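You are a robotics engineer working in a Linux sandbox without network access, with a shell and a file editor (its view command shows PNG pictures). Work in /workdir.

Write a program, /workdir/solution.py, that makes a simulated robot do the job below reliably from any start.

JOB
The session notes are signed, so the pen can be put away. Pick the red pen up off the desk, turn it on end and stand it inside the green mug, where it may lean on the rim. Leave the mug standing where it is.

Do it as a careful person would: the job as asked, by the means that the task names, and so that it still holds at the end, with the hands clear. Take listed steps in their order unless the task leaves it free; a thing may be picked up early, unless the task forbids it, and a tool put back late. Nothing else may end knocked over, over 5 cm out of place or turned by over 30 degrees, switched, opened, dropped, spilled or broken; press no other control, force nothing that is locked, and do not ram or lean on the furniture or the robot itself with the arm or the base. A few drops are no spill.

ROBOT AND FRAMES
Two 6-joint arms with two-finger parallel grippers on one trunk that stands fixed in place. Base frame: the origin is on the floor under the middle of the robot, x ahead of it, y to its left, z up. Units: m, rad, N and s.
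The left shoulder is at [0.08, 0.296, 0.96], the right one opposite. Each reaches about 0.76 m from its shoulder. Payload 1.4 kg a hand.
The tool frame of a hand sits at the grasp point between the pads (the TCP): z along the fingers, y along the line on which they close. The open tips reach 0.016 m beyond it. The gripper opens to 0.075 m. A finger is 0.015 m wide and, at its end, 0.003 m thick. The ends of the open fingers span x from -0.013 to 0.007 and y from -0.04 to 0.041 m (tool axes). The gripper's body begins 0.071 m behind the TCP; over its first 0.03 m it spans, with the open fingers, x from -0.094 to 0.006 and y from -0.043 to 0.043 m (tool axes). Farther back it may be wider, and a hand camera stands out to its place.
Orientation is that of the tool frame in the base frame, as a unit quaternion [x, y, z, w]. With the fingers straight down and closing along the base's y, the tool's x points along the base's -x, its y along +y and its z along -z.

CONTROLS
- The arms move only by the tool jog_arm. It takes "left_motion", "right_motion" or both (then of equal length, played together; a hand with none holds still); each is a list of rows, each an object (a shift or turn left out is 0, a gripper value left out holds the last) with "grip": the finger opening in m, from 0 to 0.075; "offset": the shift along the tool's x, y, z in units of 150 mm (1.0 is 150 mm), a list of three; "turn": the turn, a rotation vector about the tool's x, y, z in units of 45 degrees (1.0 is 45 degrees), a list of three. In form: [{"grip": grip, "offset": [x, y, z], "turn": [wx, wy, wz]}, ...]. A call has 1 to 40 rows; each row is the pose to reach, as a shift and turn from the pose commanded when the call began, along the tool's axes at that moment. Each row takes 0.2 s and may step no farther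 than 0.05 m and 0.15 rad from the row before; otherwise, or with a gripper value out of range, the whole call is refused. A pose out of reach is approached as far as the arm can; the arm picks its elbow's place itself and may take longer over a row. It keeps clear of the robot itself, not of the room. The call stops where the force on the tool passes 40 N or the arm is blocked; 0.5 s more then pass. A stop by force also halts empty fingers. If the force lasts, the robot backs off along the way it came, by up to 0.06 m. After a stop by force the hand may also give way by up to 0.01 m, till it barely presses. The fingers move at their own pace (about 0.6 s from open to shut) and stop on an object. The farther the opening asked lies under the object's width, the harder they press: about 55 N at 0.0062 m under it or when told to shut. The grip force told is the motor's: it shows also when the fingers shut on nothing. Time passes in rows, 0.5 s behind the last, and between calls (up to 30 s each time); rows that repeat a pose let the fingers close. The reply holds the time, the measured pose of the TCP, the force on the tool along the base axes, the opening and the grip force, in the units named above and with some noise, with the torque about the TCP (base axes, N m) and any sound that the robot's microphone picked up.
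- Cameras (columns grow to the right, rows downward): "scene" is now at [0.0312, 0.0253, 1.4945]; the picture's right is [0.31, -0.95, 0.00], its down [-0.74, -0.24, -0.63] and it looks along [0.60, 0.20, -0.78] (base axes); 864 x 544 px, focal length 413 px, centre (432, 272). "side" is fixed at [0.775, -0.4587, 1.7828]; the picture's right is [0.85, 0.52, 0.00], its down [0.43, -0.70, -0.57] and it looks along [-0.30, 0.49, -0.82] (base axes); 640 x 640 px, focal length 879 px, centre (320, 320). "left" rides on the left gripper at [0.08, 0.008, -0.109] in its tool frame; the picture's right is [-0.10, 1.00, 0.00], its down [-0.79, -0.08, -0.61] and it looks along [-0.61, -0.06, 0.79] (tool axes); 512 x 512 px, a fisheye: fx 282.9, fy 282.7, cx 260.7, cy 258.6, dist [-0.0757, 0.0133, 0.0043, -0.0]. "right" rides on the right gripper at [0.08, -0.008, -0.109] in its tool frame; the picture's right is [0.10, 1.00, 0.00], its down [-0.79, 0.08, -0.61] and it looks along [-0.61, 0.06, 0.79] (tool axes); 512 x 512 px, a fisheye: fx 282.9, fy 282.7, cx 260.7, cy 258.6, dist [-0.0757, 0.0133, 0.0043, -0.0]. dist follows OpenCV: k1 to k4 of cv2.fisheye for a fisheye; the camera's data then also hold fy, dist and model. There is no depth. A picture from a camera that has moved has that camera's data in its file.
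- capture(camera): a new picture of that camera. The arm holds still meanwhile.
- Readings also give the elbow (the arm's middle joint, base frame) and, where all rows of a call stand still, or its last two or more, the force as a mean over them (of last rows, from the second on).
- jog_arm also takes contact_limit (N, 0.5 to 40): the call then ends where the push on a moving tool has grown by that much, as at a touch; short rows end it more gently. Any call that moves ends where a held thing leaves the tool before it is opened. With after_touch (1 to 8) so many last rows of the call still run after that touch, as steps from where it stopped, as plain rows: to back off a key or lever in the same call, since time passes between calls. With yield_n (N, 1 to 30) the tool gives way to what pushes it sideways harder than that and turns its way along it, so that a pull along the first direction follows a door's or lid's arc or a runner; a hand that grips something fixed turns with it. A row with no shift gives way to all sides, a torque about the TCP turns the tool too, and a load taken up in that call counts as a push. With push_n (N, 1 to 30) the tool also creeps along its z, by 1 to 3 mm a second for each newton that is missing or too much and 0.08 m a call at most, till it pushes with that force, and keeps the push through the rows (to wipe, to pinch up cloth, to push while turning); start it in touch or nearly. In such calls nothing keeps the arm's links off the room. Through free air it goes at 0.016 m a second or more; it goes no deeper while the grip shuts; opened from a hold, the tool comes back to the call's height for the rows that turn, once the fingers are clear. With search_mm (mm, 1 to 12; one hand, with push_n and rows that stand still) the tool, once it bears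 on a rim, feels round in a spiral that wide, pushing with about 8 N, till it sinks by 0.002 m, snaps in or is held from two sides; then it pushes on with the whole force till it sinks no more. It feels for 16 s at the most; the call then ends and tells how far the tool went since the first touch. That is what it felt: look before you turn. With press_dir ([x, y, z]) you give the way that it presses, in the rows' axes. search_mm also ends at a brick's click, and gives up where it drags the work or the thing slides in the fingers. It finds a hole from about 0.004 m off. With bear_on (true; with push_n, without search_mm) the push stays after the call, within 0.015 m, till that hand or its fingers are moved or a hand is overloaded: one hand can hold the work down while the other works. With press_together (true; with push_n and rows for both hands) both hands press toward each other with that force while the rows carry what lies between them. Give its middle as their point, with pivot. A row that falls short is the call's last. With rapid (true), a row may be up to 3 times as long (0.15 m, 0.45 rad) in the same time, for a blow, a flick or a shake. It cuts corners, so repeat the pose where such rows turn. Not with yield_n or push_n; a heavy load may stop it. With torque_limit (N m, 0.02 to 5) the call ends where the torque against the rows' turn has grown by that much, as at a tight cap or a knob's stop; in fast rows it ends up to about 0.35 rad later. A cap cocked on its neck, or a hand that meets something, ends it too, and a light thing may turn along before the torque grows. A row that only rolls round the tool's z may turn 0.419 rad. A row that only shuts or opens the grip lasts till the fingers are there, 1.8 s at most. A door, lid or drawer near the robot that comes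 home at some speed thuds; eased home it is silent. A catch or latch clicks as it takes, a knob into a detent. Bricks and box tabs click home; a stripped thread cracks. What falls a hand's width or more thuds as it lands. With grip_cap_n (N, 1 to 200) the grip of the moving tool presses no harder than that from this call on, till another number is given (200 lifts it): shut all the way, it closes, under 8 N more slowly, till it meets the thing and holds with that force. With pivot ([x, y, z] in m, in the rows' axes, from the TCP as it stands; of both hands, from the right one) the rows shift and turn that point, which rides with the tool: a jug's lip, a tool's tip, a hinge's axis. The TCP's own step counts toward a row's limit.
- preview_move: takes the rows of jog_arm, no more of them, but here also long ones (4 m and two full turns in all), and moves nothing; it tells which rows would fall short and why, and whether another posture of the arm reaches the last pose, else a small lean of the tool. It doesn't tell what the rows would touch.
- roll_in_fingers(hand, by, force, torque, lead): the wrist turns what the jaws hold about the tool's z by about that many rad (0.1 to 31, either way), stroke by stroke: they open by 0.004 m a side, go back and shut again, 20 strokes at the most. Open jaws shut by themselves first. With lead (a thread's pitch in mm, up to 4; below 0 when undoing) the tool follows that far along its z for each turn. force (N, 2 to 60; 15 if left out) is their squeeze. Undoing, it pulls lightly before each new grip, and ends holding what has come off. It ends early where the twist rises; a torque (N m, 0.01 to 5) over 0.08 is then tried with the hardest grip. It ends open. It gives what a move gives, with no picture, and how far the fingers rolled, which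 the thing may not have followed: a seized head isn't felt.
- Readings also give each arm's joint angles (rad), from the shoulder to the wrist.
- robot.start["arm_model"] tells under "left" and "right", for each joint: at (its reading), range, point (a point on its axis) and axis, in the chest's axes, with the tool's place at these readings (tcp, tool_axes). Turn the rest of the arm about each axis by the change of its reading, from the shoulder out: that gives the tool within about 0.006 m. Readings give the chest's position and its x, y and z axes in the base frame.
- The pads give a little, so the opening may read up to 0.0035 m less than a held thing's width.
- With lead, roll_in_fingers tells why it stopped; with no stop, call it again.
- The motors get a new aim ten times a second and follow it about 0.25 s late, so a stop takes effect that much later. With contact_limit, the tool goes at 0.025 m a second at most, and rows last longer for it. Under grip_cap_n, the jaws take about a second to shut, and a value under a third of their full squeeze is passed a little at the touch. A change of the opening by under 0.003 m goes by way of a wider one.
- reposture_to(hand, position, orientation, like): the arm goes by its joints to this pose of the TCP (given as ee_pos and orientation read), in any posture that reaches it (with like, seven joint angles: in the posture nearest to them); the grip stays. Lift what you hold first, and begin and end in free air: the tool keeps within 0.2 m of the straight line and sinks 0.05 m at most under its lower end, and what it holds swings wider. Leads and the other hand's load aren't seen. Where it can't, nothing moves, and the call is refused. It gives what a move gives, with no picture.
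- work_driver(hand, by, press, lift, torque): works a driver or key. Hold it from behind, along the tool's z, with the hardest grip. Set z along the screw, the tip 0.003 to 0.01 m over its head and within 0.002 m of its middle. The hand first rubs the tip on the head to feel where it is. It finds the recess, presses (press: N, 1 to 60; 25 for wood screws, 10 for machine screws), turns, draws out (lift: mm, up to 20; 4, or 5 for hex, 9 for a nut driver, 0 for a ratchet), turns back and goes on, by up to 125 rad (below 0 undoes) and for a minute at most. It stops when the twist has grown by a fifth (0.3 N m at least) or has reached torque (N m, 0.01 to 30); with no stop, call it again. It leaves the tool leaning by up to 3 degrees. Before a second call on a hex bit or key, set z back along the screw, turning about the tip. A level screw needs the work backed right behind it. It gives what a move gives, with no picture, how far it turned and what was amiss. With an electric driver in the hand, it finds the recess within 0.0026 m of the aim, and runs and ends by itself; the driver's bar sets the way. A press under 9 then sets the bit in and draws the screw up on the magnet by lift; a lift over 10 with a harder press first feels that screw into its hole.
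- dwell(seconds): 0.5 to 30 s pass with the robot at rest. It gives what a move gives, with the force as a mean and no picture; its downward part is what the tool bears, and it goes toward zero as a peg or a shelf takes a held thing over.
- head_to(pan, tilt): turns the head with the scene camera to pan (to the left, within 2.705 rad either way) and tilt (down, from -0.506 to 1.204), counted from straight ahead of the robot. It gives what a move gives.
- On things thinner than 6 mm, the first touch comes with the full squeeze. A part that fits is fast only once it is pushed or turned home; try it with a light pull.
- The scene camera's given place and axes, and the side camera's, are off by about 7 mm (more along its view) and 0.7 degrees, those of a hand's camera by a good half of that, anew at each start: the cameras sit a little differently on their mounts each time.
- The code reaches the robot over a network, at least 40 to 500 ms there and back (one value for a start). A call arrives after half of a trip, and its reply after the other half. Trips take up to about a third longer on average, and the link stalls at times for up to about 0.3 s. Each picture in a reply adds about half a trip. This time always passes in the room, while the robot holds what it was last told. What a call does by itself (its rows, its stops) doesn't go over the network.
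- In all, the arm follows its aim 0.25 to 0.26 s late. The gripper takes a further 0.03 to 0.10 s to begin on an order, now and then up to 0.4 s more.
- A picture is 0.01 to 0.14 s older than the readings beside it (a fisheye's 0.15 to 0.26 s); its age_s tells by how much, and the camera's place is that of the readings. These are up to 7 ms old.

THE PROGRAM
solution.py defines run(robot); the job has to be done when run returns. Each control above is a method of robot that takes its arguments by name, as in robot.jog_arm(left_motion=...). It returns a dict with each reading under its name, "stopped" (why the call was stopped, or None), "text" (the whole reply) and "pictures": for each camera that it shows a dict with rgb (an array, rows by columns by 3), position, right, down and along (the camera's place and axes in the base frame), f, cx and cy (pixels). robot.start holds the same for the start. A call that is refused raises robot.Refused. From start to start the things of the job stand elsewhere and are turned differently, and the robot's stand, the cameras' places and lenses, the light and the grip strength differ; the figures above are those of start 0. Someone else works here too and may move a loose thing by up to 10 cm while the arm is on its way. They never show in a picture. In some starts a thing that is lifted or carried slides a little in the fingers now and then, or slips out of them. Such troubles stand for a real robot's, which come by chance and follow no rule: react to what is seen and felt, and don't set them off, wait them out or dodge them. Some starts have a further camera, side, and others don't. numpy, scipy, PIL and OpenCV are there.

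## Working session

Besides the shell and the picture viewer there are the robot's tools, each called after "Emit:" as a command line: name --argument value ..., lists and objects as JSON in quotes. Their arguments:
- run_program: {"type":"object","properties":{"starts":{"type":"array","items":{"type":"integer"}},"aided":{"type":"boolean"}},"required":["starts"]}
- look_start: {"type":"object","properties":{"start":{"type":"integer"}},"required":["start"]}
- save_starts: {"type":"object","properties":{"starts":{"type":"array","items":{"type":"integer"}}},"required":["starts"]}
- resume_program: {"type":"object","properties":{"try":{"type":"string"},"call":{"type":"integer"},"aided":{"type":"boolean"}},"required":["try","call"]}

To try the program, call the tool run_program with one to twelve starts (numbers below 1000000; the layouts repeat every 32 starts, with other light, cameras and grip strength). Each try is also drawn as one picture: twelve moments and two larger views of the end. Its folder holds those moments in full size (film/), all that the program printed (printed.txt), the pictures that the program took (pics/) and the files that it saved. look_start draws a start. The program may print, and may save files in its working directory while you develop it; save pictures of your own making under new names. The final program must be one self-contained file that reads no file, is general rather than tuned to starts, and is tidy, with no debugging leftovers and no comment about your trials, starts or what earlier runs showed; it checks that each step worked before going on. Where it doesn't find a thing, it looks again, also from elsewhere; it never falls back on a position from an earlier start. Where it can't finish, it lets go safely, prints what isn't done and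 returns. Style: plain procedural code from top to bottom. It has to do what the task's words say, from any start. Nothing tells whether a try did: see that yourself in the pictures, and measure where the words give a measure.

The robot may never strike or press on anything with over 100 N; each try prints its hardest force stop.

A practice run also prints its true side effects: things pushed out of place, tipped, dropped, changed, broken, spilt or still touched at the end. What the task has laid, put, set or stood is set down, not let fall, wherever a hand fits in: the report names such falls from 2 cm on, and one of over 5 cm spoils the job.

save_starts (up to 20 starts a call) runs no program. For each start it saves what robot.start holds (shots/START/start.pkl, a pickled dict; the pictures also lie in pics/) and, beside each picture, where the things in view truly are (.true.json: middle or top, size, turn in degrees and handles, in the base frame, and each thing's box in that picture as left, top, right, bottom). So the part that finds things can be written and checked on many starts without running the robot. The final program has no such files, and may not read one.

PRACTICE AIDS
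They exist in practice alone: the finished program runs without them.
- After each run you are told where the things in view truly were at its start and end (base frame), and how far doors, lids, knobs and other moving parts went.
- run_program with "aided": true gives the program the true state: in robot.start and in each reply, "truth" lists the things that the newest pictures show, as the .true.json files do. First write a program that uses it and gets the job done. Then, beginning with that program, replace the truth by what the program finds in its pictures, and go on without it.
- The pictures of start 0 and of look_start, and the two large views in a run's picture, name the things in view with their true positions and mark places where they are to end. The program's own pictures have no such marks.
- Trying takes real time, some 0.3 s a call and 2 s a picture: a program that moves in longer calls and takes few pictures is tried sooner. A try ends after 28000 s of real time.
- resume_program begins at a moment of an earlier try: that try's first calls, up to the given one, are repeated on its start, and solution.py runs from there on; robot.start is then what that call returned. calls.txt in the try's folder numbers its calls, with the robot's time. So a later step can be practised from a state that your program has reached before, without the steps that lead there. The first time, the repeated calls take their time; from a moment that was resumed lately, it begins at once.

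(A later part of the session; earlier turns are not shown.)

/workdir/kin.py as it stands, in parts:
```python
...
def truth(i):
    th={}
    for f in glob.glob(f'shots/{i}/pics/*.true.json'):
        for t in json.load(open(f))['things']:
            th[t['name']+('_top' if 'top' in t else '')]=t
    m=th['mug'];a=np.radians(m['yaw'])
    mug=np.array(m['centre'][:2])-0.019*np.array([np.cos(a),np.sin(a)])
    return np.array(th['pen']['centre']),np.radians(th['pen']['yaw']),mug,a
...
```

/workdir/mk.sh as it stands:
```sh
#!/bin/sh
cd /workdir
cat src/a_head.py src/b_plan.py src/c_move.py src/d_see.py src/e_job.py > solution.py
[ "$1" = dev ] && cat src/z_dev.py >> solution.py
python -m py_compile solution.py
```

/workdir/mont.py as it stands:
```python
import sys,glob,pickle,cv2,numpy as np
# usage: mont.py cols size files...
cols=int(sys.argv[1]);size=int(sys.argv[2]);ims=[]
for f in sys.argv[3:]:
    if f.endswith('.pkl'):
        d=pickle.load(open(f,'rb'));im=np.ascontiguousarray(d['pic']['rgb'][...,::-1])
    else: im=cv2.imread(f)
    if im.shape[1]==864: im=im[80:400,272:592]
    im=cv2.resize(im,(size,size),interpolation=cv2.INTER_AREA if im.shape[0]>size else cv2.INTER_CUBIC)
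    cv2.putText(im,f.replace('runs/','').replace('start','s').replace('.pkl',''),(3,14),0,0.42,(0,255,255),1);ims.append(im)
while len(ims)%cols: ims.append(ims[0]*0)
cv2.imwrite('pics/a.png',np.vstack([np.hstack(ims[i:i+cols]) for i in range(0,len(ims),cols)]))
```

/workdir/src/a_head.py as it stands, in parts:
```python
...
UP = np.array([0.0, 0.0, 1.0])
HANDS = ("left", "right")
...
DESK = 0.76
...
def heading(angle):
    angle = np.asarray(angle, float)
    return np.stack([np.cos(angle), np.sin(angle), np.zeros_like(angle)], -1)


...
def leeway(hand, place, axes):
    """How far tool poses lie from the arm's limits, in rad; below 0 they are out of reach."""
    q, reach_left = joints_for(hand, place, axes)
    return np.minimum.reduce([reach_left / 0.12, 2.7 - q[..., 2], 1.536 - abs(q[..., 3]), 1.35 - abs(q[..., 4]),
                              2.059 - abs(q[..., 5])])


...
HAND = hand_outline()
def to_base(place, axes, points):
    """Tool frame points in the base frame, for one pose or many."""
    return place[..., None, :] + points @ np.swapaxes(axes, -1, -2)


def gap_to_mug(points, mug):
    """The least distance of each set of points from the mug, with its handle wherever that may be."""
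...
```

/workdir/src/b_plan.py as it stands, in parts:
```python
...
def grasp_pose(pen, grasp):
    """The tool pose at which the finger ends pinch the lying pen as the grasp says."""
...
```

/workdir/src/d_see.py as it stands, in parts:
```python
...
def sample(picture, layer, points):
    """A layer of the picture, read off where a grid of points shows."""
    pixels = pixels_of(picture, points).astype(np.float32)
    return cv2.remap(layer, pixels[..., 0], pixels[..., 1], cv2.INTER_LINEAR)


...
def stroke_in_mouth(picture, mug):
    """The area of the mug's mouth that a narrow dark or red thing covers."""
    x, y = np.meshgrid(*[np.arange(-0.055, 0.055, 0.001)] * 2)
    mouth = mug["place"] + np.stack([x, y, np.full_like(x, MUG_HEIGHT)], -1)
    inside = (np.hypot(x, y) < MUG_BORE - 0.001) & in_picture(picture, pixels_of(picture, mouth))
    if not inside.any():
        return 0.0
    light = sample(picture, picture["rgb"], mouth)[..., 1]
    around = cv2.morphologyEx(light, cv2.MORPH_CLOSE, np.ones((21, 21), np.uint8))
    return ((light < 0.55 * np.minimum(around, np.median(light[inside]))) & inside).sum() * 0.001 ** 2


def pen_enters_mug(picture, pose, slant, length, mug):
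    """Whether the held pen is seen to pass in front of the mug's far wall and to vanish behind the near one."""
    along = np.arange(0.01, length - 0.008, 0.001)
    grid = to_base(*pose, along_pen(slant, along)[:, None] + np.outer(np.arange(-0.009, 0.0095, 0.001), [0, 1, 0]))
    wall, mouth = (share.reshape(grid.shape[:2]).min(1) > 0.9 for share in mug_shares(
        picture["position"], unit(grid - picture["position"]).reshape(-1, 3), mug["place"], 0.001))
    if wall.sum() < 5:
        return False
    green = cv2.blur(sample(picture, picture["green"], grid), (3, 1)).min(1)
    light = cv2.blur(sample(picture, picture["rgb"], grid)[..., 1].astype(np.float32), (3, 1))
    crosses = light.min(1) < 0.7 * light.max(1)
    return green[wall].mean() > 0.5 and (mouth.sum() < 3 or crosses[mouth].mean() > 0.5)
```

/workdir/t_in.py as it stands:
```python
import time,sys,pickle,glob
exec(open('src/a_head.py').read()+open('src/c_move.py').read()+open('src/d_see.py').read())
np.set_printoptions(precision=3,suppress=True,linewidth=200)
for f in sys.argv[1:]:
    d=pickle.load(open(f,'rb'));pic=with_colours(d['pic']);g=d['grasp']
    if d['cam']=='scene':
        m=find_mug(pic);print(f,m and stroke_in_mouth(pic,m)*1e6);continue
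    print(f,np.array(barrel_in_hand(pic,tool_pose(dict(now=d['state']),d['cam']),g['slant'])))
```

View /workdir/runs/007_start5/film.png

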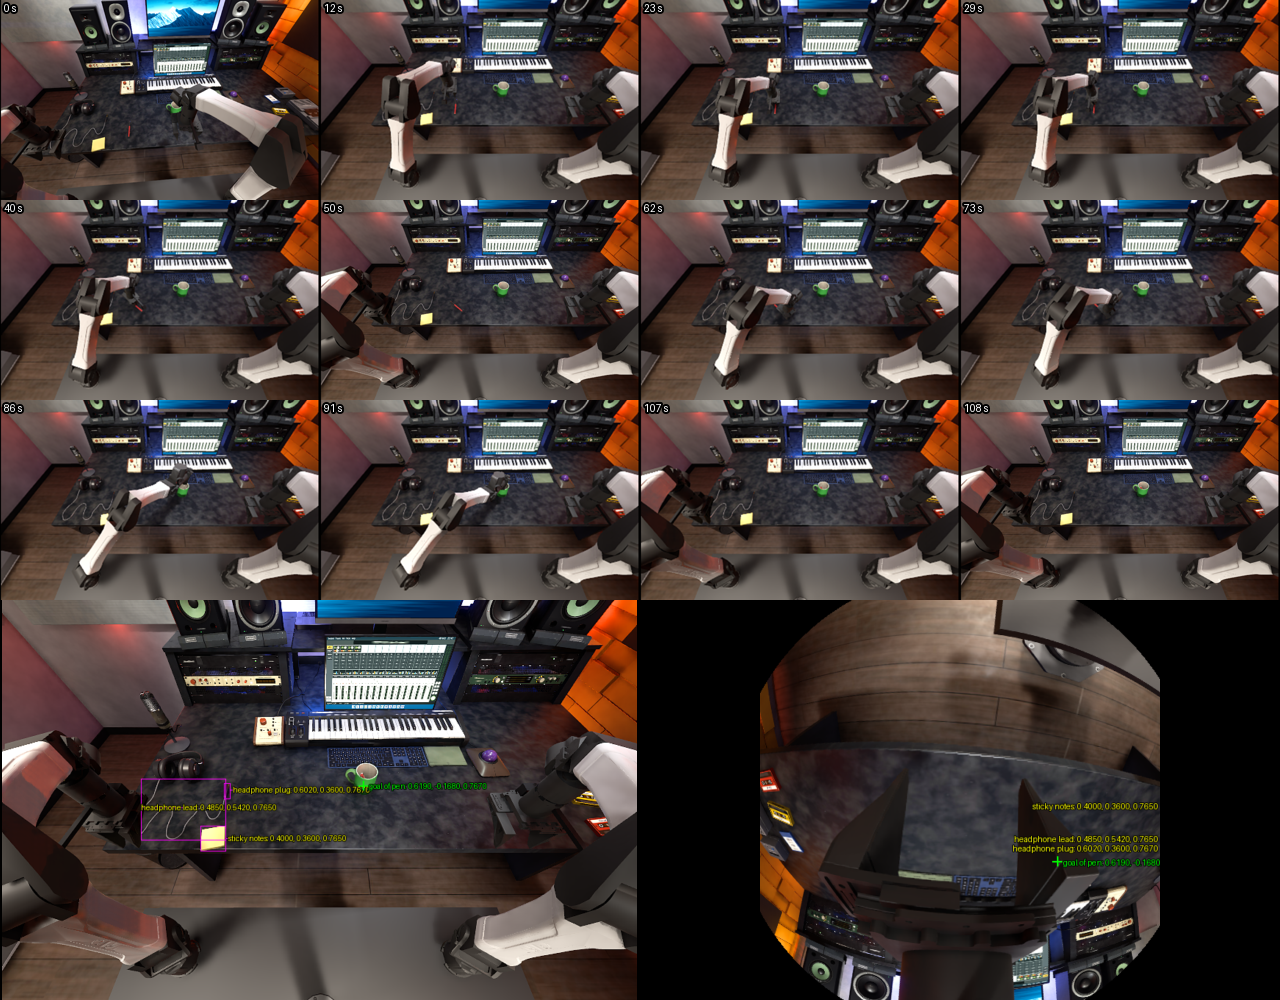

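```bash
cd /workdir && python - <<'EOF'
s=open('src/d_see.py').read()
old=s[s.index('    light = sample(picture, picture["rgb"], mouth)[..., 1]\n    around'):s.index('def pen_enters_mug(')]
new='''    light, redness = sample(picture, picture["rgb"], mouth)[..., 1], sample(picture, picture["redness"], mouth)
    around = cv2.morphologyEx(light, cv2.MORPH_CLOSE, np.ones((21, 21), np.uint8))
    dark = light < 0.55 * np.minimum(around, np.median(light[inside]))
    red = redness > max(0.22, np.median(redness[inside]) + 0.13)
    return ((dark | red) & inside).sum() * 0.001 ** 2


'''
s=s.replace(old,new)
open('src/d_see.py','w').write(s)
EOF
./mk.sh dev; python t_in.py runs/007*/c*scene*.pkl
cat > summ.py <<'EOF'
import sys,re,glob
for d in sys.argv[1:]:
    L=open(d+'/log.txt').read().splitlines();s=d[5:]+': '
    for l in L:
        t=l.strip()
        if t.startswith('- plan_grasp'):
            m=re.search(r'hand=(.)\w+ end=(\S+) slant=(\S+) cant=(\S+) skew=(\S+) hold=([^ }]+)',t);s+='[%s%s] '%(' '.join(m.groups()) if m else 'NONE',' LAY' if 'lay_at' in t else '')
        elif t.startswith('STOP'): s+='STOP(%s) '%t[5:90]
        elif t.startswith('- touch_down'): s+='t%s%s '%(t[13],t.split()[-1])
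        elif t.startswith('- free_length'): s+='L%s '%t.split()[2]
        elif t.startswith('- stroke'): s+='s%.0f '%(float(t.split()[2])*1e6)
        elif t.startswith('<') and t.split()[2] in('False','None') and t.split()[1]!='lay_down': s+='FAIL:%s '%t.split()[1]
        elif t.startswith('- find_mug None') : s+='nomug '
        elif t.startswith(('- travel False','- approach False','- rise False')): s+=t[2:16]+' '
    print(s,'=>',L[-1][:28])
EOF
```

```text
runs/007_start2/c01_scene_survey.pkl 0.0
runs/007_start2/c10_scene_survey.pkl 160.0
runs/007_start5/c01_scene_survey.pkl 0.0
runs/007_start5/c05_scene_survey.pkl 0.0
runs/007_start5/c14_scene_survey.pkl 186.0
```

Emit:
run_program --starts '[0,1,3,4,7,13,23,24]' --aided true

```text
start 0: the program ran to its end; ended at 93 s after 68 calls; force stops 0; side effects: none; picture: runs/008_start0/film.png
truly, at the start (base frame, m): pen middle [0.56, 0.171, 0.765], turned 109.0 degrees; mug top [0.66, 0.094, 0.767], turned -92.0 degrees; sticky notes middle [0.45, 0.41, 0.765], turned -78.0 degrees; mug middle [0.66, 0.076, 0.807], turned -92.0 degrees; headphone plug middle [0.651, 0.41, 0.767], turned -90.0 degrees
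truly, at the end (base frame, m): pen middle [0.658, 0.07, 0.834], turned -102.0 degrees; mug top [0.66, 0.094, 0.767], turned -92.0 degrees; sticky notes middle [0.45, 0.41, 0.765], turned -78.0 degrees; headphone lead middle [0.535, 0.592, 0.765]; headphone plug middle [0.651, 0.41, 0.767], turned -90.0 degrees
truly, parts that move: control key slides from 0 (shut) to 1 (open) mm: -0 at the start, -0 to -0 on the way, -0 at the end; fn key slides from 0 (shut) to 1 (open) mm: -0 at the start, -0 to -0 on the way, -0 at the end; shift key slides from 0 (shut) to 1 (open) mm: -0 at the start, -0 to -0 on the way, -0 at the end; caps key slides from 0 (shut) to 1 (open) mm: -0 at the start, -0 to -0 on the way, -0 at the end; alt key slides from 0 (shut) to 1 (open) mm: -0 at the start, -0 to -0 on the way, -0 at the end; letter z key slides from 0 (shut) to 1 (open) mm: -0 at the start, -0 to -0 on the way, -0 at the end; tab key slides from 0 (shut) to 1 (open) mm: -0 at the start, -0 to -0 on the way, -0 at the end; letter a key slides from 0 (shut) to 1 (open) mm: -0 at the start, -0 to -0 on the way, -0 at the end
The pen stands in the mug. rounds 2

start 1: the program ran to its end; ended at 75 s after 56 calls; force stops 0; side effects: none; picture: runs/008_start1/film.png
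truly, at the start (base frame, m): pen middle [0.494, -0.125, 0.765], turned -93.0 degrees; mug top [0.61, -0.258, 0.767], turned -105.0 degrees; mug middle [0.605, -0.275, 0.807], turned -105.0 degrees; sticky notes middle [0.5, 0.31, 0.765], turned -78.0 degrees
truly, at the end (base frame, m): pen middle [0.592, -0.251, 0.831], turned 160.0 degrees; mug top [0.61, -0.258, 0.767], turned -105.0 degrees; sticky notes middle [0.5, 0.31, 0.765], turned -78.0 degrees; headphone lead middle [0.585, 0.492, 0.765]; mug middle [0.605, -0.275, 0.807], turned -105.0 degrees
truly, parts that move: control key slides from 0 (shut) to 1 (open) mm: -0 at the start, -0 to -0 on the way, -0 at the end; shift key slides from 0 (shut) to 1 (open) mm: -0 at the start, -0 to -0 on the way, -0 at the end; caps key slides from 0 (shut) to 1 (open) mm: -0 at the start, -0 to -0 on the way, -0 at the end; tab key slides from 0 (shut) to 1 (open) mm: -0 at the start, -0 to -0 on the way, -0 at the end; space bar slides from 0 (shut) to 1 (open) mm: -0 at the start, -0 to -0 on the way, -0 at the end; escape key slides from 0 (shut) to 1 (open) mm: -0 at the start, -0 to -0 on the way, -0 at the end; fn key slides from 0 (shut) to 1 (open) mm: -0 at the start, -0 to -0 on the way, -0 at the end; alt key slides from 0 (shut) to 1 (open) mm: -0 at the start, -0 to -0 on the way, -0 at the end
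The pen stands in the mug. rounds 1

start 3: the program ran to its end; ended at 68 s after 50 calls; force stops 0; side effects: none; picture: runs/008_start3/film.png
truly, at the start (base frame, m): pen middle [0.492, 0.099, 0.765], turned -86.0 degrees; mug top [0.617, -0.022, 0.767], turned 25.0 degrees; sticky notes middle [0.4, 0.41, 0.765], turned -78.0 degrees; headphone lead middle [0.485, 0.592, 0.765]; mug middle [0.633, -0.015, 0.807], turned 25.0 degrees; headphone plug middle [0.602, 0.41, 0.767], turned -90.0 degrees
truly, at the end (base frame, m): pen middle [0.609, -0.023, 0.826], turned -18.0 degrees; mug top [0.617, -0.022, 0.767], turned 25.0 degrees; sticky notes middle [0.4, 0.41, 0.765], turned -78.0 degrees; headphone lead middle [0.485, 0.592, 0.765]; headphone plug middle [0.602, 0.41, 0.767], turned -90.0 degrees
truly, parts that move: control key slides from 0 (shut) to 1 (open) mm: -0 at the start, -0 to -0 on the way, -0 at the end; fn key slides from 0 (shut) to 1 (open) mm: -0 at the start, -0 to -0 on the way, -0 at the end; shift key slides from 0 (shut) to 1 (open) mm: -0 at the start, -0 to -0 on the way, -0 at the end; alt key slides from 0 (shut) to 1 (open) mm: -0 at the start, -0 to -0 on the way, -0 at the end; caps key slides from 0 (shut) to 1 (open) mm: -0 at the start, -0 to -0 on the way, -0 at the end; letter z key slides from 0 (shut) to 1 (open) mm: -0 at the start, -0 to -0 on the way, -0 at the end; letter a key slides from 0 (shut) to 1 (open) mm: -0 at the start, -0 to -0 on the way, -0 at the end; letter x key slides from 0 (shut) to 1 (open) mm: -0 at the start, -0 to -0 on the way, -0 at the end
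The pen stands in the mug. rounds 1

start 4: the program ran to its end; ended at 71 s after 49 calls; force stops 0; side effects: none; picture: runs/008_start4/film.png
truly, at the start (base frame, m): pen middle [0.399, -0.041, 0.765], turned -51.0 degrees; sticky notes middle [0.4, 0.31, 0.765], turned -78.0 degrees; mug middle [0.595, -0.199, 0.807], turned 4.0 degrees
truly, at the end (base frame, m): pen middle [0.567, -0.199, 0.825], turned -43.0 degrees; sticky notes middle [0.4, 0.31, 0.765], turned -78.0 degrees; headphone lead middle [0.485, 0.492, 0.765]; headphone plug middle [0.602, 0.31, 0.767], turned -90.0 degrees; mug middle [0.595, -0.199, 0.807], turned 4.0 degrees; wired headphones middle [0.717, 0.51, 0.794], turned -90.0 degrees
truly, parts that move: control key slides from 0 (shut) to 1 (open) mm: -0 at the start, -0 to -0 on the way, -0 at the end; fn key slides from 0 (shut) to 1 (open) mm: -0 at the start, -0 to -0 on the way, -0 at the end; alt key slides from 0 (shut) to 1 (open) mm: -0 at the start, -0 to -0 on the way, -0 at the end; shift key slides from 0 (shut) to 1 (open) mm: -0 at the start, -0 to -0 on the way, -0 at the end; letter z key slides from 0 (shut) to 1 (open) mm: -0 at the start, -0 to -0 on the way, -0 at the end; letter x key slides from 0 (shut) to 1 (open) mm: -0 at the start, -0 to -0 on the way, -0 at the end; caps key slides from 0 (shut) to 1 (open) mm: -0 at the start, -0 to -0 on the way, -0 at the end; letter c key slides from 0 (shut) to 1 (open) mm: -0 at the start, -0 to -0 on the way, -0 at the end
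The pen stands in the mug. rounds 1

start 7: the program ran to its end; ended at 112 s after 91 calls; force stops 0; side effects: none; picture: runs/008_start7/film.png
truly, at the start (base frame, m): pen middle [0.539, 0.172, 0.765], turned 21.0 degrees; mug top [0.643, -0.112, 0.767], turned 125.0 degrees; sticky notes middle [0.5, 0.36, 0.765], turned -78.0 degrees; mug middle [0.633, -0.097, 0.807], turned 125.0 degrees; headphone lead middle [0.585, 0.542, 0.765]
truly, at the end (base frame, m): pen middle [0.64, -0.102, 0.826], turned -25.0 degrees; mug top [0.643, -0.112, 0.767], turned 125.0 degrees; sticky notes middle [0.5, 0.36, 0.765], turned -78.0 degrees; headphone lead middle [0.585, 0.542, 0.765]
truly, parts that move: control key slides from 0 (shut) to 1 (open) mm: -0 at the start, -0 to -0 on the way, -0 at the end; shift key slides from 0 (shut) to 1 (open) mm: -0 at the start, -0 to -0 on the way, -0 at the end; caps key slides from 0 (shut) to 1 (open) mm: -0 at the start, -0 to -0 on the way, -0 at the end; fn key slides from 0 (shut) to 1 (open) mm: -0 at the start, -0 to -0 on the way, -0 at the end; alt key slides from 0 (shut) to 1 (open) mm: -0 at the start, -0 to -0 on the way, -0 at the end; letter z key slides from 0 (shut) to 1 (open) mm: -0 at the start, -0 to -0 on the way, -0 at the end; tab key slides from 0 (shut) to 1 (open) mm: -0 at the start, -0 to -0 on the way, -0 at the end; letter a key slides from 0 (shut) to 1 (open) mm: -0 at the start, -0 to -0 on the way, -0 at the end
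The pen stands in the mug. rounds 2

start 13: the program ran to its end; ended at 500 s after 351 calls; force stops 0; side effects: none; picture: runs/008_start13/film.png
truly, at the start (base frame, m): pen middle [0.512, 0.156, 0.765], turned -130.0 degrees; mug top [0.652, -0.214, 0.767], turned -44.0 degrees; sticky notes middle [0.45, 0.36, 0.765], turned -78.0 degrees; headphone lead middle [0.535, 0.542, 0.765]; mug middle [0.665, -0.227, 0.807], turned -44.0 degrees; headphone plug middle [0.652, 0.36, 0.767], turned -90.0 degrees
truly, at the end (base frame, m): pen middle [0.594, 0.067, 0.765], turned -141.0 degrees; mug top [0.652, -0.214, 0.767], turned -44.0 degrees; sticky notes middle [0.45, 0.36, 0.765], turned -78.0 degrees; headphone lead middle [0.535, 0.542, 0.765]; headphone plug middle [0.652, 0.36, 0.767], turned -90.0 degrees
truly, parts that move: control key slides from 0 (shut) to 1 (open) mm: -0 at the start, -0 to -0 on the way, -0 at the end; fn key slides from 0 (shut) to 1 (open) mm: -0 at the start, -0 to -0 on the way, -0 at the end; shift key slides from 0 (shut) to 1 (open) mm: -0 at the start, -0 to -0 on the way, -0 at the end; alt key slides from 0 (shut) to 1 (open) mm: -0 at the start, -0 to -0 on the way, -0 at the end; caps key slides from 0 (shut) to 1 (open) mm: -0 at the start, -0 to -0 on the way, -0 at the end; letter z key slides from 0 (shut) to 1 (open) mm: -0 at the start, -0 to -0 on the way, -0 at the end; letter x key slides from 0 (shut) to 1 (open) mm: -0 at the start, -0 to -0 on the way, -0 at the end; tab key slides from 0 (shut) to 1 (open) mm: -0 at the start, -0 to -0 on the way, -0 at the end
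Not done: the pen still lies on the desk; it could not be got into the mug. rounds 10

start 23: the program ran to its end; ended at 88 s after 65 calls; force stops 0; side effects: none; picture: runs/008_start23/film.png
truly, at the start (base frame, m): pen middle [0.531, 0.184, 0.765], turned 26.0 degrees; sticky notes middle [0.5, 0.36, 0.765], turned -78.0 degrees; mug middle [0.713, -0.047, 0.807], turned -170.0 degrees
truly, at the end (base frame, m): pen middle [0.724, -0.042, 0.826], turned -31.0 degrees; mug top [0.731, -0.044, 0.767], turned -170.0 degrees; sticky notes middle [0.5, 0.36, 0.765], turned -78.0 degrees; headphone lead middle [0.585, 0.542, 0.765]
truly, parts that move: alt key slides from 0 (shut) to 1 (open) mm: -0 at the start, -0 to -0 on the way, -0 at the end; tab key slides from 0 (shut) to 1 (open) mm: -0 at the start, -0 to -0 on the way, -0 at the end; control key slides from 0 (shut) to 1 (open) mm: -0 at the start, -0 to -0 on the way, -0 at the end; shift key slides from 0 (shut) to 1 (open) mm: -0 at the start, -0 to -0 on the way, -0 at the end; caps key slides from 0 (shut) to 1 (open) mm: -0 at the start, -0 to -0 on the way, -0 at the end; letter x key slides from 0 (shut) to 1 (open) mm: -0 at the start, -0 to -0 on the way, -0 at the end; backtick key slides from 0 (shut) to 1 (open) mm: -0 at the start, -0 to -0 on the way, -0 at the end; letter q key slides from 0 (shut) to 1 (open) mm: -0 at the start, -0 to -0 on the way, -0 at the end
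The pen stands in the mug. rounds 2

start 24: the program ran to its end; ended at 129 s after 67 calls; force stops 0; side effects: none; picture: runs/008_start24/film.png
truly, at the start (base frame, m): pen middle [0.623, -0.003, 0.765], turned 20.0 degrees; mug middle [0.598, -0.11, 0.807], turned -26.0 degrees; sticky notes middle [0.45, 0.36, 0.765], turned -78.0 degrees
truly, at the end (base frame, m): pen middle [0.628, -0.03, 0.764], turned 21.0 degrees; mug top [0.582, -0.102, 0.767], turned -26.0 degrees; sticky notes middle [0.45, 0.36, 0.765], turned -78.0 degrees; headphone lead middle [0.535, 0.542, 0.765]; headphone plug middle [0.652, 0.36, 0.767], turned -90.0 degrees
truly, parts that move: control key slides from 0 (shut) to 1 (open) mm: -0 at the start, -0 to -0 on the way, -0 at the end; fn key slides from 0 (shut) to 1 (open) mm: -0 at the start, -0 to -0 on the way, -0 at the end; shift key slides from 0 (shut) to 1 (open) mm: -0 at the start, -0 to -0 on the way, -0 at the end; alt key slides from 0 (shut) to 1 (open) mm: -0 at the start, -0 to -0 on the way, -0 at the end; letter z key slides from 0 (shut) to 1 (open) mm: -0 at the start, -0 to -0 on the way, -0 at the end; caps key slides from 0 (shut) to 1 (open) mm: -0 at the start, -0 to -0 on the way, -0 at the end; letter x key slides from 0 (shut) to 1 (open) mm: -0 at the start, -0 to -0 on the way, -0 at the end; letter a key slides from 0 (shut) to 1 (open) mm: -0 at the start, -0 to -0 on the way, -0 at the end
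Not done: the pen still lies on the desk; it could not be got into the mug. rounds 10
```

```bash
cd /workdir; python summ.py runs/008*; head -60 runs/008_start13/log.txt | cut -c1-190; echo; head -50 runs/008_start24/log.txt | cut -c1-190
```

```text
008_start0: [l -1 -58 0 0 0.043] FAIL:pick_up [l -1 -58 0 -12 0.043] tT4.3 L0.116 L0.115 tT-8.3 s238  => The pen stands in the mug.
008_start1: [l -1 -64 -6 -12 0.043] [r -1 -58 6 -12 0.043] tT-2.3 L0.118 L0.116 tT-4.4 s150  => The pen stands in the mug.
008_start13: [l -1 -58 0 0 0.043] nomug FAIL:pick_up [l -1 -58 0 0 0.043] tT1.4 L0.113 FAIL:face_mug FAIL:stand_in_mug tT1.7 s0 [l -1 -58 0 0 0.043] tT1.5 STOP(left stopped in row 3 (left hand): the held thing left the tool; the commanded pose i) approach False rise False lef FAIL:pick_up s0 [l -1 -58 0 0 0.043] tT2.1 STOP(left stopped in row 3 (left hand): the held thing left the tool; the commanded pose i) approach False rise False lef FAIL:pick_up s0 [l -1 -58 6 0 0.043] tT3.7 L0.111 FAIL:face_mug FAIL:stand_in_mug tT3.0 s0 [l -1 -58 6 0 0.043] tT3.8 L0.112 FAIL:face_mug FAIL:stand_in_mug tT2.8 s0 [l -1 -58 6 0 0.043] tT3.7 L0.113 FAIL:face_mug FAIL:stand_in_mug tT2.7 s0 [l -1 -58 6 0 0.043] tT4.0 L0.113 FAIL:face_mug FAIL:stand_in_mug tT2.5 s0 [l -1 -58 0 -12 0.043] tT2.6 L0.116 FAIL:face_mug FAIL:stand_in_mug tT2.1 s0 [l -1 -58 0 0 0.043] tT2.1 L0.113 FAIL:face_mug FAIL:stand_in_mug tT2.9 s0  => Not done: the pen still lies
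008_start23: [l 1 77 0 0 0 LAY] FAIL:pick_up [l 1 -58 0 12 0.043] tT0.7 L0.12 L0.118 tT-3.6 s251  => The pen stands in the mug.
008_start24: [l 1 51 12 -30 0 LAY] tT-2.1 FAIL:pick_up [l 1 51 12 -30 0 LAY] tT-2.0 FAIL:pick_up [NONE] FAIL:hover_over_pen [NONE] FAIL:hover_over_pen [NONE] FAIL:hover_over_pen [NONE] FAIL:hover_over_pen [NONE] FAIL:hover_over_pen [NONE] FAIL:hover_over_pen [NONE] FAIL:hover_over_pen [NONE] FAIL:hover_over_pen  => Not done: the pen still lies
008_start3: [l 1 -58 0 0 0.043] tT1.5 L0.114 L0.113 tT-1.2 s169  => The pen stands in the mug.
008_start4: [r 1 -58 0 0 0.043] tT2.7 L0.116 L0.114 tT-1.9 s143  => The pen stands in the mug.
008_start7: [l 1 77 6 0 0 LAY] tT1.1 tT-0.5 s0 [l 1 -64 0 0 0.043] tT-0.6 L0.112 L0.111 tT-2.4 s165  => The pen stands in the mug.
 > survey
   LOOK 1 scene  TRUE pen [0.512, 0.156, 0.765] yaw -130.0 tilt 0 z [0.76, 0.77] mug [ 0.652 -0.214]
   - find_mug {place=[ 0.649 -0.202  0.76 ] handles=2 shows=(0.9418 0.9868) areas=(0.00513 0.003828)} 
   - find_pen {place=[0.514 0.17  0.765] way=[-0.683 -0.73  -0.   ] sure=0.1151 whole=True length=0.07854 thickness=0.01234} 
 < survey on the desk 
 > hover_over_pen
   - plan_grasp {hand=left end=-1 slant=-58 cant=0 skew=0 hold=0.043} 
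   - set_grip None left at [0.272 0.454 1.004] aim [-0.  0.  0.] F [-0.6, 0.3, 0.3] w 0.034
   - travel True left at [0.478 0.137 0.89 ] aim [ 2. -3. -1.] F [-3.8, 3.0, 0.9] w 0.034
   LOOK 2 left  TRUE pen [0.512, 0.156, 0.765] yaw -130.0 tilt 0 z [0.76, 0.77] mug [ 0.651 -0.214]
   - find_pen {place=[0.515 0.153 0.765] way=[-0.657 -0.753 -0.   ] sure=2.753 whole=True length=0.08077 thickness=0.01029} 
   - find_mug None 
 < hover_over_pen {hand=left end=-1 slant=-58 cant=0 skew=0 hold=0.043} 
 > pick_up
   LOOK 3 left  TRUE pen [0.556, 0.091, 0.765] yaw -138.0 tilt 162 z [0.759, 0.772] mug [ 0.651 -0.214]
   - find_pen {place=[0.558 0.09  0.765] way=[-0.749 -0.663  0.   ] sure=5.204 whole=True length=0.08113 thickness=0.01113} 
 < pick_up False 
 - set_grip None left at [0.485 0.115 0.836] aim [-3. -1. -4.] F [0.7, 0.1, 1.6] w 0.034
 > survey
   - rise True left at [0.485 0.114 0.875] aim [ 1. -3.  8.] F [2.1, -0.7, -1.5] w 0.034
   LOOK 4 scene  TRUE pen [0.556, 0.091, 0.765] yaw -138.0 tilt 162 z [0.759, 0.772] mug [ 0.652 -0.214]
   - find_mug {place=[ 0.649 -0.202  0.76 ] handles=2 shows=(0.9417 0.9871) areas=(0.00513 0.003829)} 
   - find_pen {place=[0.555 0.107 0.765] way=[-0.755 -0.655  0.   ] sure=0.6051 whole=True length=0.07865 thickness=0.01436} 
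 < survey on the desk 
 > hover_over_pen
   - plan_grasp {hand=left end=-1 slant=-58 cant=0 skew=0 hold=0.043} 
   - set_grip None left at [0.28  0.451 0.977] aim [ 0. -1.  3.] F [-0.6, -0.4, -1.2] w 0.034
   - travel True left at [0.515 0.078 0.893] aim [ 3. -3. -3.] F [-3.7, 4.2, -0.5] w 0.034
   LOOK 5 left  TRUE pen [0.556, 0.091, 0.765] yaw -138.0 tilt 162 z [0.759, 0.772] mug [ 0.651 -0.214]
   - find_pen {place=[0.558 0.09  0.765] way=[-0.753 -0.658  0.   ] sure=3.02 whole=True length=0.08074 thickness=0.01113} 
   - find_mug {place=[ 0.655 -0.228  0.76 ] handles=18 shows=(0.9681 1.044e-27) areas=(0.001945 5.483e-33)} 
 < hover_over_pen {hand=left end=-1 slant=-58 cant=0 skew=0 hold=0.043} 
 > pick_up
   LOOK 6 left  TRUE pen [0.556, 0.091, 0.765] yaw -138.0 tilt 162 z [0.759, 0.772] mug [ 0.651 -0.214]
   - find_pen {place=[0.558 0.09  0.765] way=[-0.753 -0.658  0.   ] sure=4.682 whole=True length=0.08037 thickness=0.01111} 
   LOOK 7 left  TRUE pen [0.556, 0.091, 0.765] yaw -138.0 tilt 162 z [0.759, 0.772] mug [ 0.651 -0.214]
   - find_pen {place=[0.559 0.091 0.765] way=[-0.753 -0.658  0.   ] sure=5.14 whole=True length=0.08143 thickness=0.0118} 
   - touch_down True left at [0.523 0.059 0.776] aim [-2.  1. -8.] F [-0.2, -0.6, 2.5] w 0.034 above nominal 1.4
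   - set_grip None left at [0.523 0.058 0.776] aim [-2.  2. -9.] F [-3.0, 3.4, 2.4] w 0.0191
   - set_grip None left at [0.524 0.058 0.776] aim [-3.  2. -9.] F [0.4, -0.9, 1.3] w 0.0083
   - rise True left at [0.524 0.058 0.817] aim [ 1. -3.  7.] F [1.9, -2.7, -2.6] w 0.0083
 < pick_up True 
 > stand_in_mug
   LOOK 8 left  TRUE pen [0.559, 0.089, 0.805] yaw -138.0 tilt 179 z [0.799, 0.81] mug [ 0.651 -0.214]
   - barrel_in_hand (0.023 0.104) 
   - free_length 0.113 
   > face_mug
   < face_mug None 
 < stand_in_mug False 
 > lay_down
   - travel True left at [0.522 0.059 0.814] aim [-3.  2. -7.] F [-1.9, 1.1, 1.3] w 0.0083
   - touch_down True left at [0.522 0.059 0.776] aim [-4.  2. -8.] F [-2.1, 1.4, 1.9] w 0.0083 above nominal 1.7
   - set_grip None left at [0.518 0.064 0.777] aim [ 0. -2. -8.] F [-0.1, -3.0, 2.5] w 0.034
 < lay_down None 
 > survey
   - rise True left at [0.518 0.063 0.873] aim [ 2. -2. 10.] F [0.3, 0.6, -2.0] w 0.0343
   LOOK 9 scene  TRUE pen [0.558, 0.09, 0.765] yaw -138.0 tilt 179 z [0.76, 0.77] mug [ 0.652 -0.214]
   - find_mug {place=[ 0.649 -0.202  0.76 ] handles=2 shows=(0.9415 0.987) areas=(0.00513 0.003828)} 
   - stroke_in_mouth 0 
   - find_pen {place=[0.557 0.106 0.765] way=[-0.743 -0.669  0.   ] sure=0.4086 whole=True length=0.07882 thickness=0.01296} 

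 > survey
   LOOK 1 scene  TRUE pen [0.623, -0.003, 0.765] yaw 20.0 tilt 0 z [0.76, 0.77]
   - find_mug {place=[ 0.576 -0.103  0.76 ] handles=4 shows=(0.9415 0.9927) areas=(0.004333 0.003856)} 
   - find_pen {place=[ 0.618 -0.001  0.765] way=[ 0.941  0.338 -0.   ] sure=0.3625 whole=True length=0.07923 thickness=0.01424} 
 < survey on the desk 
 > hover_over_pen
   - plan_grasp {hand=left end=1 slant=51 cant=12 skew=-30 hold=0 lay_at={place=[0.594 0.024 0.765] way=[ 0.904 -0.426  0.   ]}} 
   - set_grip None left at [0.279 0.45  0.979] aim [ 1. -0.  1.] F [-3.3, -2.5, -2.1] w 0.034
   - travel True left at [0.611 0.003 0.887] aim [-3. -2. -8.] F [2.1, -0.7, 1.4] w 0.034
   LOOK 2 left  TRUE pen [0.623, -0.003, 0.765] yaw 20.0 tilt 0 z [0.76, 0.77] mug [ 0.581 -0.102]
   - find_pen {place=[0.613 0.01  0.765] way=[ 0.956  0.293 -0.   ] sure=3.224 whole=True length=0.07904 thickness=0.0119} 
   - find_mug {place=[ 0.566 -0.086  0.76 ] handles=8 shows=(0.8752 0.7353) areas=(0.005251 0.002312)} 
 < hover_over_pen {hand=left end=1 slant=51 cant=12 skew=-30 hold=0 lay_at={place=[0.588 0.035 0.765] way=[ 0.904 -0.426  0.   ]}} 
 > pick_up
   LOOK 3 left  TRUE pen [0.623, -0.003, 0.765] yaw 20.0 tilt 0 z [0.76, 0.77] mug [ 0.581 -0.102]
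   - find_pen {place=[0.611 0.012 0.765] way=[ 0.957  0.292 -0.   ] sure=2.964 whole=True length=0.07691 thickness=0.01171} 
   LOOK 4 left  TRUE pen [0.623, -0.003, 0.765] yaw 20.0 tilt 0 z [0.76, 0.77] mug [ 0.581 -0.102]
   - find_pen {place=[0.608 0.013 0.765] way=[ 0.959  0.284 -0.   ] sure=3.255 whole=True length=0.07451 thickness=0.01075} 
   - touch_down True left at [0.606 0.017 0.771] aim [ -2.   2. -15.] F [-4.1, 1.8, 5.1] w 0.034 above nominal -2.1
   - set_grip None left at [0.608 0.015 0.771] aim [ -4.   5. -15.] F [-3.8, 1.4, 2.7] w 0.0179
   - set_grip None left at [0.608 0.017 0.767] aim [ -4.   3. -11.] F [-1.0, -0.4, 1.6] w 0.0
 < pick_up False 
 - set_grip None left at [0.606 0.005 0.771] aim [ -2.  14. -15.] F [-2.4, -0.1, 2.6] w 0.0338
 > survey
   - rise True left at [0.609 0.009 0.875] aim [ 2. -3. 12.] F [0.8, 0.5, -1.1] w 0.034
   LOOK 5 scene  TRUE pen [0.628, -0.017, 0.764] yaw 19.0 tilt 54 z [0.756, 0.772] mug [ 0.582 -0.102]
   - find_mug {place=[ 0.576 -0.103  0.76 ] handles=3 shows=(0.9357 0.9936) areas=(0.004333 0.003856)} 
   - find_pen {place=[ 0.624 -0.015  0.765] way=[ 0.948  0.319 -0.   ] sure=0.6327 whole=True length=0.07965 thickness=0.01381} 
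 < survey on the desk 
 > hover_over_pen
   - plan_grasp {hand=left end=1 slant=51 cant=12 skew=-30 hold=0 lay_at={place=[0.574 0.035 0.765] way=[ 0.896 -0.444  0.   ]}} 
   - set_grip None left at [0.279 0.449 0.979] aim [1. 1. 1.] F [-2.1, -1.8, -0.9] w 0.034
   - travel True left at [ 0.617 -0.013  0.891] aim [ 3. -2. 12.] F [-4.8, 2.2, -2.8] w 0.034
   LOOK 6 left  TRUE pen [0.628, -0.017, 0.764] yaw 19.0 tilt 54 z [0.756, 0.772] mug [ 0.581 -0.102]
   - find_pen {place=[ 0.625 -0.006  0.765] way=[ 0.962  0.273 -0.   ] sure=3.502 whole=True length=0.08043 thickness=0.01184} 
   - find_mug {place=[ 0.574 -0.091  0.76 ] handles=2 shows=(0.9175 0.7803) areas=(0.004786 0.002431)} 
 < hover_over_pen {hand=left end=1 slant=51 cant=12 skew=-30 hold=0 lay_at={place=[0.575 0.043 0.765] way=[ 0.896 -0.444  0.   ]}} 
 > pick_up
   LOOK 7 left  TRUE pen [0.628, -0.017, 0.764] yaw 19.0 tilt 54 z [0.756, 0.772] mug [ 0.581 -0.102]
   - find_pen {place=[ 0.619 -0.002  0.765] way=[ 0.962  0.271 -0.   ] sure=2.707 whole=True length=0.07786 thickness=0.01136} 
   LOOK 8 left  TRUE pen [0.628, -0.017, 0.764] yaw 19.0 tilt 54 z [0.756, 0.772] mug [ 0.581 -0.102]
   - find_pen {place=[ 0.614 -0.001  0.765] way=[ 0.966  0.26  -0.   ] sure=2.852 whole=True length=0.07327 thickness=0.01035} 
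   - touch_down True left at [0.618 0.004 0.771] aim [ -3.   3. -16.] F [-2.6, 1.6, 4.5] w 0.034 above nominal -2.0
   - set_grip None left at [0.619 0.    0.773] aim [ -3.   6. -17.] F [-4.1, 1.5, 2.2] w 0.0182
   - set_grip None left at [0.618 0.002 0.767] aim [ -2.   5. -12.] F [-4.2, 1.0, 2.1] w 0.0008
 < pick_up False 
 - set_grip None left at [ 0.616 -0.009  0.771] aim [ -0.  15. -16.] F [-3.5, -0.4, 2.4] w 0.0334
 > survey
   - rise True left at [ 0.617 -0.009  0.879] aim [-1. -3.  4.] F [4.8, -1.8, 1.0] w 0.0336
   LOOK 9 scene  TRUE pen [0.628, -0.03, 0.764] yaw 21.0 tilt 36 z [0.757, 0.772] mug [ 0.582 -0.102]
```

```bash
cd /workdir && sed -n 60,125p runs/008_start13/log.txt | grep -v find_ | cut -c1-190; cat > t24.py <<'EOF'
import time,sys
exec(open('src/a_head.py').read()+open('src/b_plan.py').read())
from kin import truth
np.set_printoptions(precision=2,suppress=True,linewidth=200)
p,yaw,m,a=truth(24)
pen=dict(place=p,way=heading(yaw));mug=dict(place=np.array([*m,DESK]),handles=a+np.radians([-20,0,20]))
out=[]
for hand,end,slant,cant,skew,hold in itertools.product(HANDS,(1,-1),(51,57,65,77,90,103,115,122),(0,-6,6,-12,12,-18,18),(0,-8,8,-15,15),(-0.055,-0.04,0,0.04,0.055)):
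    g=dict(hand=hand,end=end,slant=np.radians(slant),cant=np.radians(cant),skew=np.radians(skew),hold=hold)
    P,R=grasp_pose(pen,g);j=min(leeway(hand,P+h*UP,R) for h in (0,.06));gap=gap_to_mug(to_base(P,R,HAND),mug)
    out.append((min(j,(gap-.012)*12),hand,end,slant,cant,skew,hold,round(j,2),round(gap*1000)))
out.sort(reverse=True)
for o in out[:14]: print(o)
print()
for o in [o for o in out if o[1]=='right'][:6]: print(o)
print()
for o in [o for o in out if abs(o[4])<=6][:6]: print(o)
EOF
python t24.py; python mont.py 4 450 runs/008_start24/c0[234]*.pkl runs/008_start24/c08*.pkl  runs/008_start13/c{07,08,12,16}*.pkl
```

```text
 < survey on the desk 
 > hover_over_pen
   - plan_grasp {hand=left end=-1 slant=-58 cant=0 skew=0 hold=0.043} 
   - set_grip None left at [0.28  0.451 0.976] aim [ 0. -1.  4.] F [0.2, -1.4, -1.7] w 0.0343
   - travel True left at [0.52  0.076 0.894] aim [ 1. -2. -4.] F [-0.9, 1.3, 1.2] w 0.0343
   LOOK 10 left  TRUE pen [0.558, 0.09, 0.765] yaw -138.0 tilt 179 z [0.76, 0.77] mug [ 0.651 -0.214]
 < hover_over_pen {hand=left end=-1 slant=-58 cant=0 skew=0 hold=0.043} 
 > pick_up
   LOOK 11 left  TRUE pen [0.558, 0.09, 0.765] yaw -138.0 tilt 179 z [0.76, 0.77] mug [ 0.651 -0.214]
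   LOOK 12 left  TRUE pen [0.558, 0.09, 0.765] yaw -138.0 tilt 179 z [0.76, 0.77] mug [ 0.651 -0.214]
   - touch_down True left at [0.524 0.058 0.776] aim [ -3.   2. -10.] F [1.9, -3.1, 3.2] w 0.0343 above nominal 1.5
   - set_grip None left at [0.525 0.058 0.776] aim [ -3.   2. -10.] F [1.2, -1.3, 1.5] w 0.0182
   - set_grip None left at [0.525 0.058 0.776] aim [-3.  2. -9.] F [0.4, -0.8, 2.1] w 0.0083
   STOP left stopped in row 3 (left hand): the held thing left the tool; the commanded pose is now the measured one [0.525 0.057 0.816] [0.2, -0.4, -0.6]
   - approach False left at [0.525 0.057 0.816] aim [0. 0. 0.] F [0.2, -0.4, -0.6] w 0.0
   - rise False left at [0.525 0.057 0.816] aim [0. 0. 0.] F [0.2, -0.4, -0.6] w 0.0
 < pick_up False 
 - set_grip None left at [0.525 0.057 0.816] aim [0. 0. 0.] F [0.1, -0.2, 0.0] w 0.034
 > survey
   - rise True left at [0.525 0.057 0.874] aim [ 2. -2. 10.] F [-0.1, 0.4, -2.3] w 0.034
   LOOK 13 scene  TRUE pen [0.556, 0.083, 0.765] yaw -135.0 tilt 179 z [0.76, 0.77] mug [ 0.652 -0.214]
   - stroke_in_mouth 0 
 < survey on the desk 
 > hover_over_pen
   - plan_grasp {hand=left end=-1 slant=-58 cant=0 skew=0 hold=0.043} 
   - set_grip None left at [0.28  0.451 0.978] aim [ 0. -1.  2.] F [-1.5, -2.2, -2.1] w 0.034
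   - travel True left at [0.52  0.066 0.894] aim [ 0. -1. -4.] F [-5.1, 5.0, -0.5] w 0.034
   LOOK 14 left  TRUE pen [0.556, 0.083, 0.765] yaw -135.0 tilt 179 z [0.76, 0.77] mug [ 0.651 -0.214]
 < hover_over_pen {hand=left end=-1 slant=-58 cant=0 skew=0 hold=0.043} 
 > pick_up
   LOOK 15 left  TRUE pen [0.556, 0.083, 0.765] yaw -135.0 tilt 179 z [0.76, 0.77] mug [ 0.651 -0.214]
   LOOK 16 left  TRUE pen [0.556, 0.083, 0.765] yaw -135.0 tilt 179 z [0.76, 0.77] mug [ 0.651 -0.214]
   - touch_down True left at [0.523 0.048 0.776] aim [-2.  1. -8.] F [1.8, -2.1, 0.5] w 0.034 above nominal 2.1
   - set_grip None left at [0.525 0.047 0.776] aim [-3.  1. -8.] F [1.7, -2.0, 1.8] w 0.0178
   - set_grip None left at [0.524 0.048 0.776] aim [-3.  0. -8.] F [-3.3, 4.5, 2.0] w 0.0083
   STOP left stopped in row 3 (left hand): the held thing left the tool; the commanded pose is now the measured one [0.524 0.048 0.816] [0.7, 0.2, 0.5]
   - approach False left at [0.524 0.048 0.816] aim [0. 0. 0.] F [0.7, 0.2, 0.5] w 0.0
   - rise False left at [0.524 0.048 0.816] aim [0. 0. 0.] F [0.7, 0.2, 0.5] w 0.0
 < pick_up False 
 - set_grip None left at [0.524 0.048 0.816] aim [ 0. -0. -0.] F [-0.2, 1.0, -0.2] w 0.034
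 > survey
   - rise True left at [0.523 0.048 0.875] aim [ 1. -2.  9.] F [-0.3, -0.7, -2.7] w 0.034
   LOOK 17 scene  TRUE pen [0.556, 0.078, 0.765] yaw -131.0 tilt 179 z [0.76, 0.77] mug [ 0.652 -0.214]
   - stroke_in_mouth 0 
 < survey on the desk 
 > hover_over_pen
   - plan_grasp {hand=left end=-1 slant=-58 cant=6 skew=0 hold=0.043} 
   - set_grip None left at [0.279 0.45  0.977] aim [1. 0. 3.] F [0.8, 0.7, -1.0] w 0.034
   - travel True left at [0.521 0.061 0.892] aim [ 1. -3. -3.] F [-3.0, 3.3, 0.2] w 0.034
   LOOK 18 left  TRUE pen [0.556, 0.078, 0.765] yaw -131.0 tilt 179 z [0.76, 0.77] mug [ 0.651 -0.214]
 < hover_over_pen {hand=left end=-1 slant=-58 cant=6 skew=0 hold=0.043} 
(np.float64(0.10453110403726337), 'left', 1, 57, 18, -15, 0, np.float64(0.1), 22)
(np.float64(0.09028148922291503), 'left', 1, 51, 18, -15, 0, np.float64(0.27), 20)
(np.float64(0.07125944054228427), 'left', 1, 57, 18, -8, 0, np.float64(0.11), 18)
(np.float64(0.06980255335709078), 'right', 1, 51, 18, -15, 0.04, np.float64(0.11), 18)
(np.float64(0.06980255335709078), 'left', 1, 51, 18, -15, 0.04, np.float64(0.48), 18)
(np.float64(0.0612935421947977), 'left', 1, 57, 18, -15, 0.04, np.float64(0.32), 17)
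(np.float64(0.06032993096410959), 'right', 1, 51, 18, -15, 0.055, np.float64(0.22), 17)
(np.float64(0.06032993096410959), 'left', 1, 51, 18, -15, 0.055, np.float64(0.55), 17)
(np.float64(0.05696881186207543), 'left', 1, 65, 18, -15, 0.055, np.float64(0.17), 17)
(np.float64(0.0537912967427394), 'left', 1, 57, 18, -15, 0.055, np.float64(0.4), 16)
(np.float64(0.048350797209056884), 'left', 1, 51, 18, -15, -0.04, np.float64(0.05), 39)
(np.float64(0.045360547003287524), 'left', 1, 65, 18, -15, 0.04, np.float64(0.09), 16)
(np.float64(0.038148572922124445), 'left', 1, 51, 18, -8, -0.04, np.float64(0.04), 33)
(np.float64(0.035706307493090436), 'right', 1, 51, 18, -8, 0.055, np.float64(0.34), 15)

(np.float64(0.06980255335709078), 'right', 1, 51, 18, -15, 0.04, np.float64(0.11), 18)
(np.float64(0.06032993096410959), 'right', 1, 51, 18, -15, 0.055, np.float64(0.22), 17)
(np.float64(0.035706307493090436), 'right', 1, 51, 18, -8, 0.055, np.float64(0.34), 15)
(np.float64(0.03464503960859268), 'right', 1, 57, 18, -8, 0.055, np.float64(0.13), 15)
(np.float64(0.015540081219790152), 'right', 1, 57, 18, -15, 0.055, np.float64(0.02), 16)
(np.float64(0.006554701089959966), 'right', 1, 51, 18, -8, 0.04, np.float64(0.23), 13)

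(np.float64(-0.08210619413180047), 'right', 1, 51, 6, -15, 0, np.float64(-0.03), 5)
(np.float64(-0.08210619413180047), 'left', 1, 51, 6, -15, 0, np.float64(0.05), 5)
(np.float64(-0.10434688559098927), 'right', 1, 57, 6, 15, 0, np.float64(-0.06), 3)
(np.float64(-0.10933997207138833), 'right', 1, 57, 6, -15, 0.04, np.float64(0.08), 3)
(np.float64(-0.10933997207138833), 'left', 1, 57, 6, -15, 0.04, np.float64(0.07), 3)
(np.float64(-0.11893135364111383), 'right', 1, 51, 6, -15, 0.04, np.float64(0.28), 2)
```

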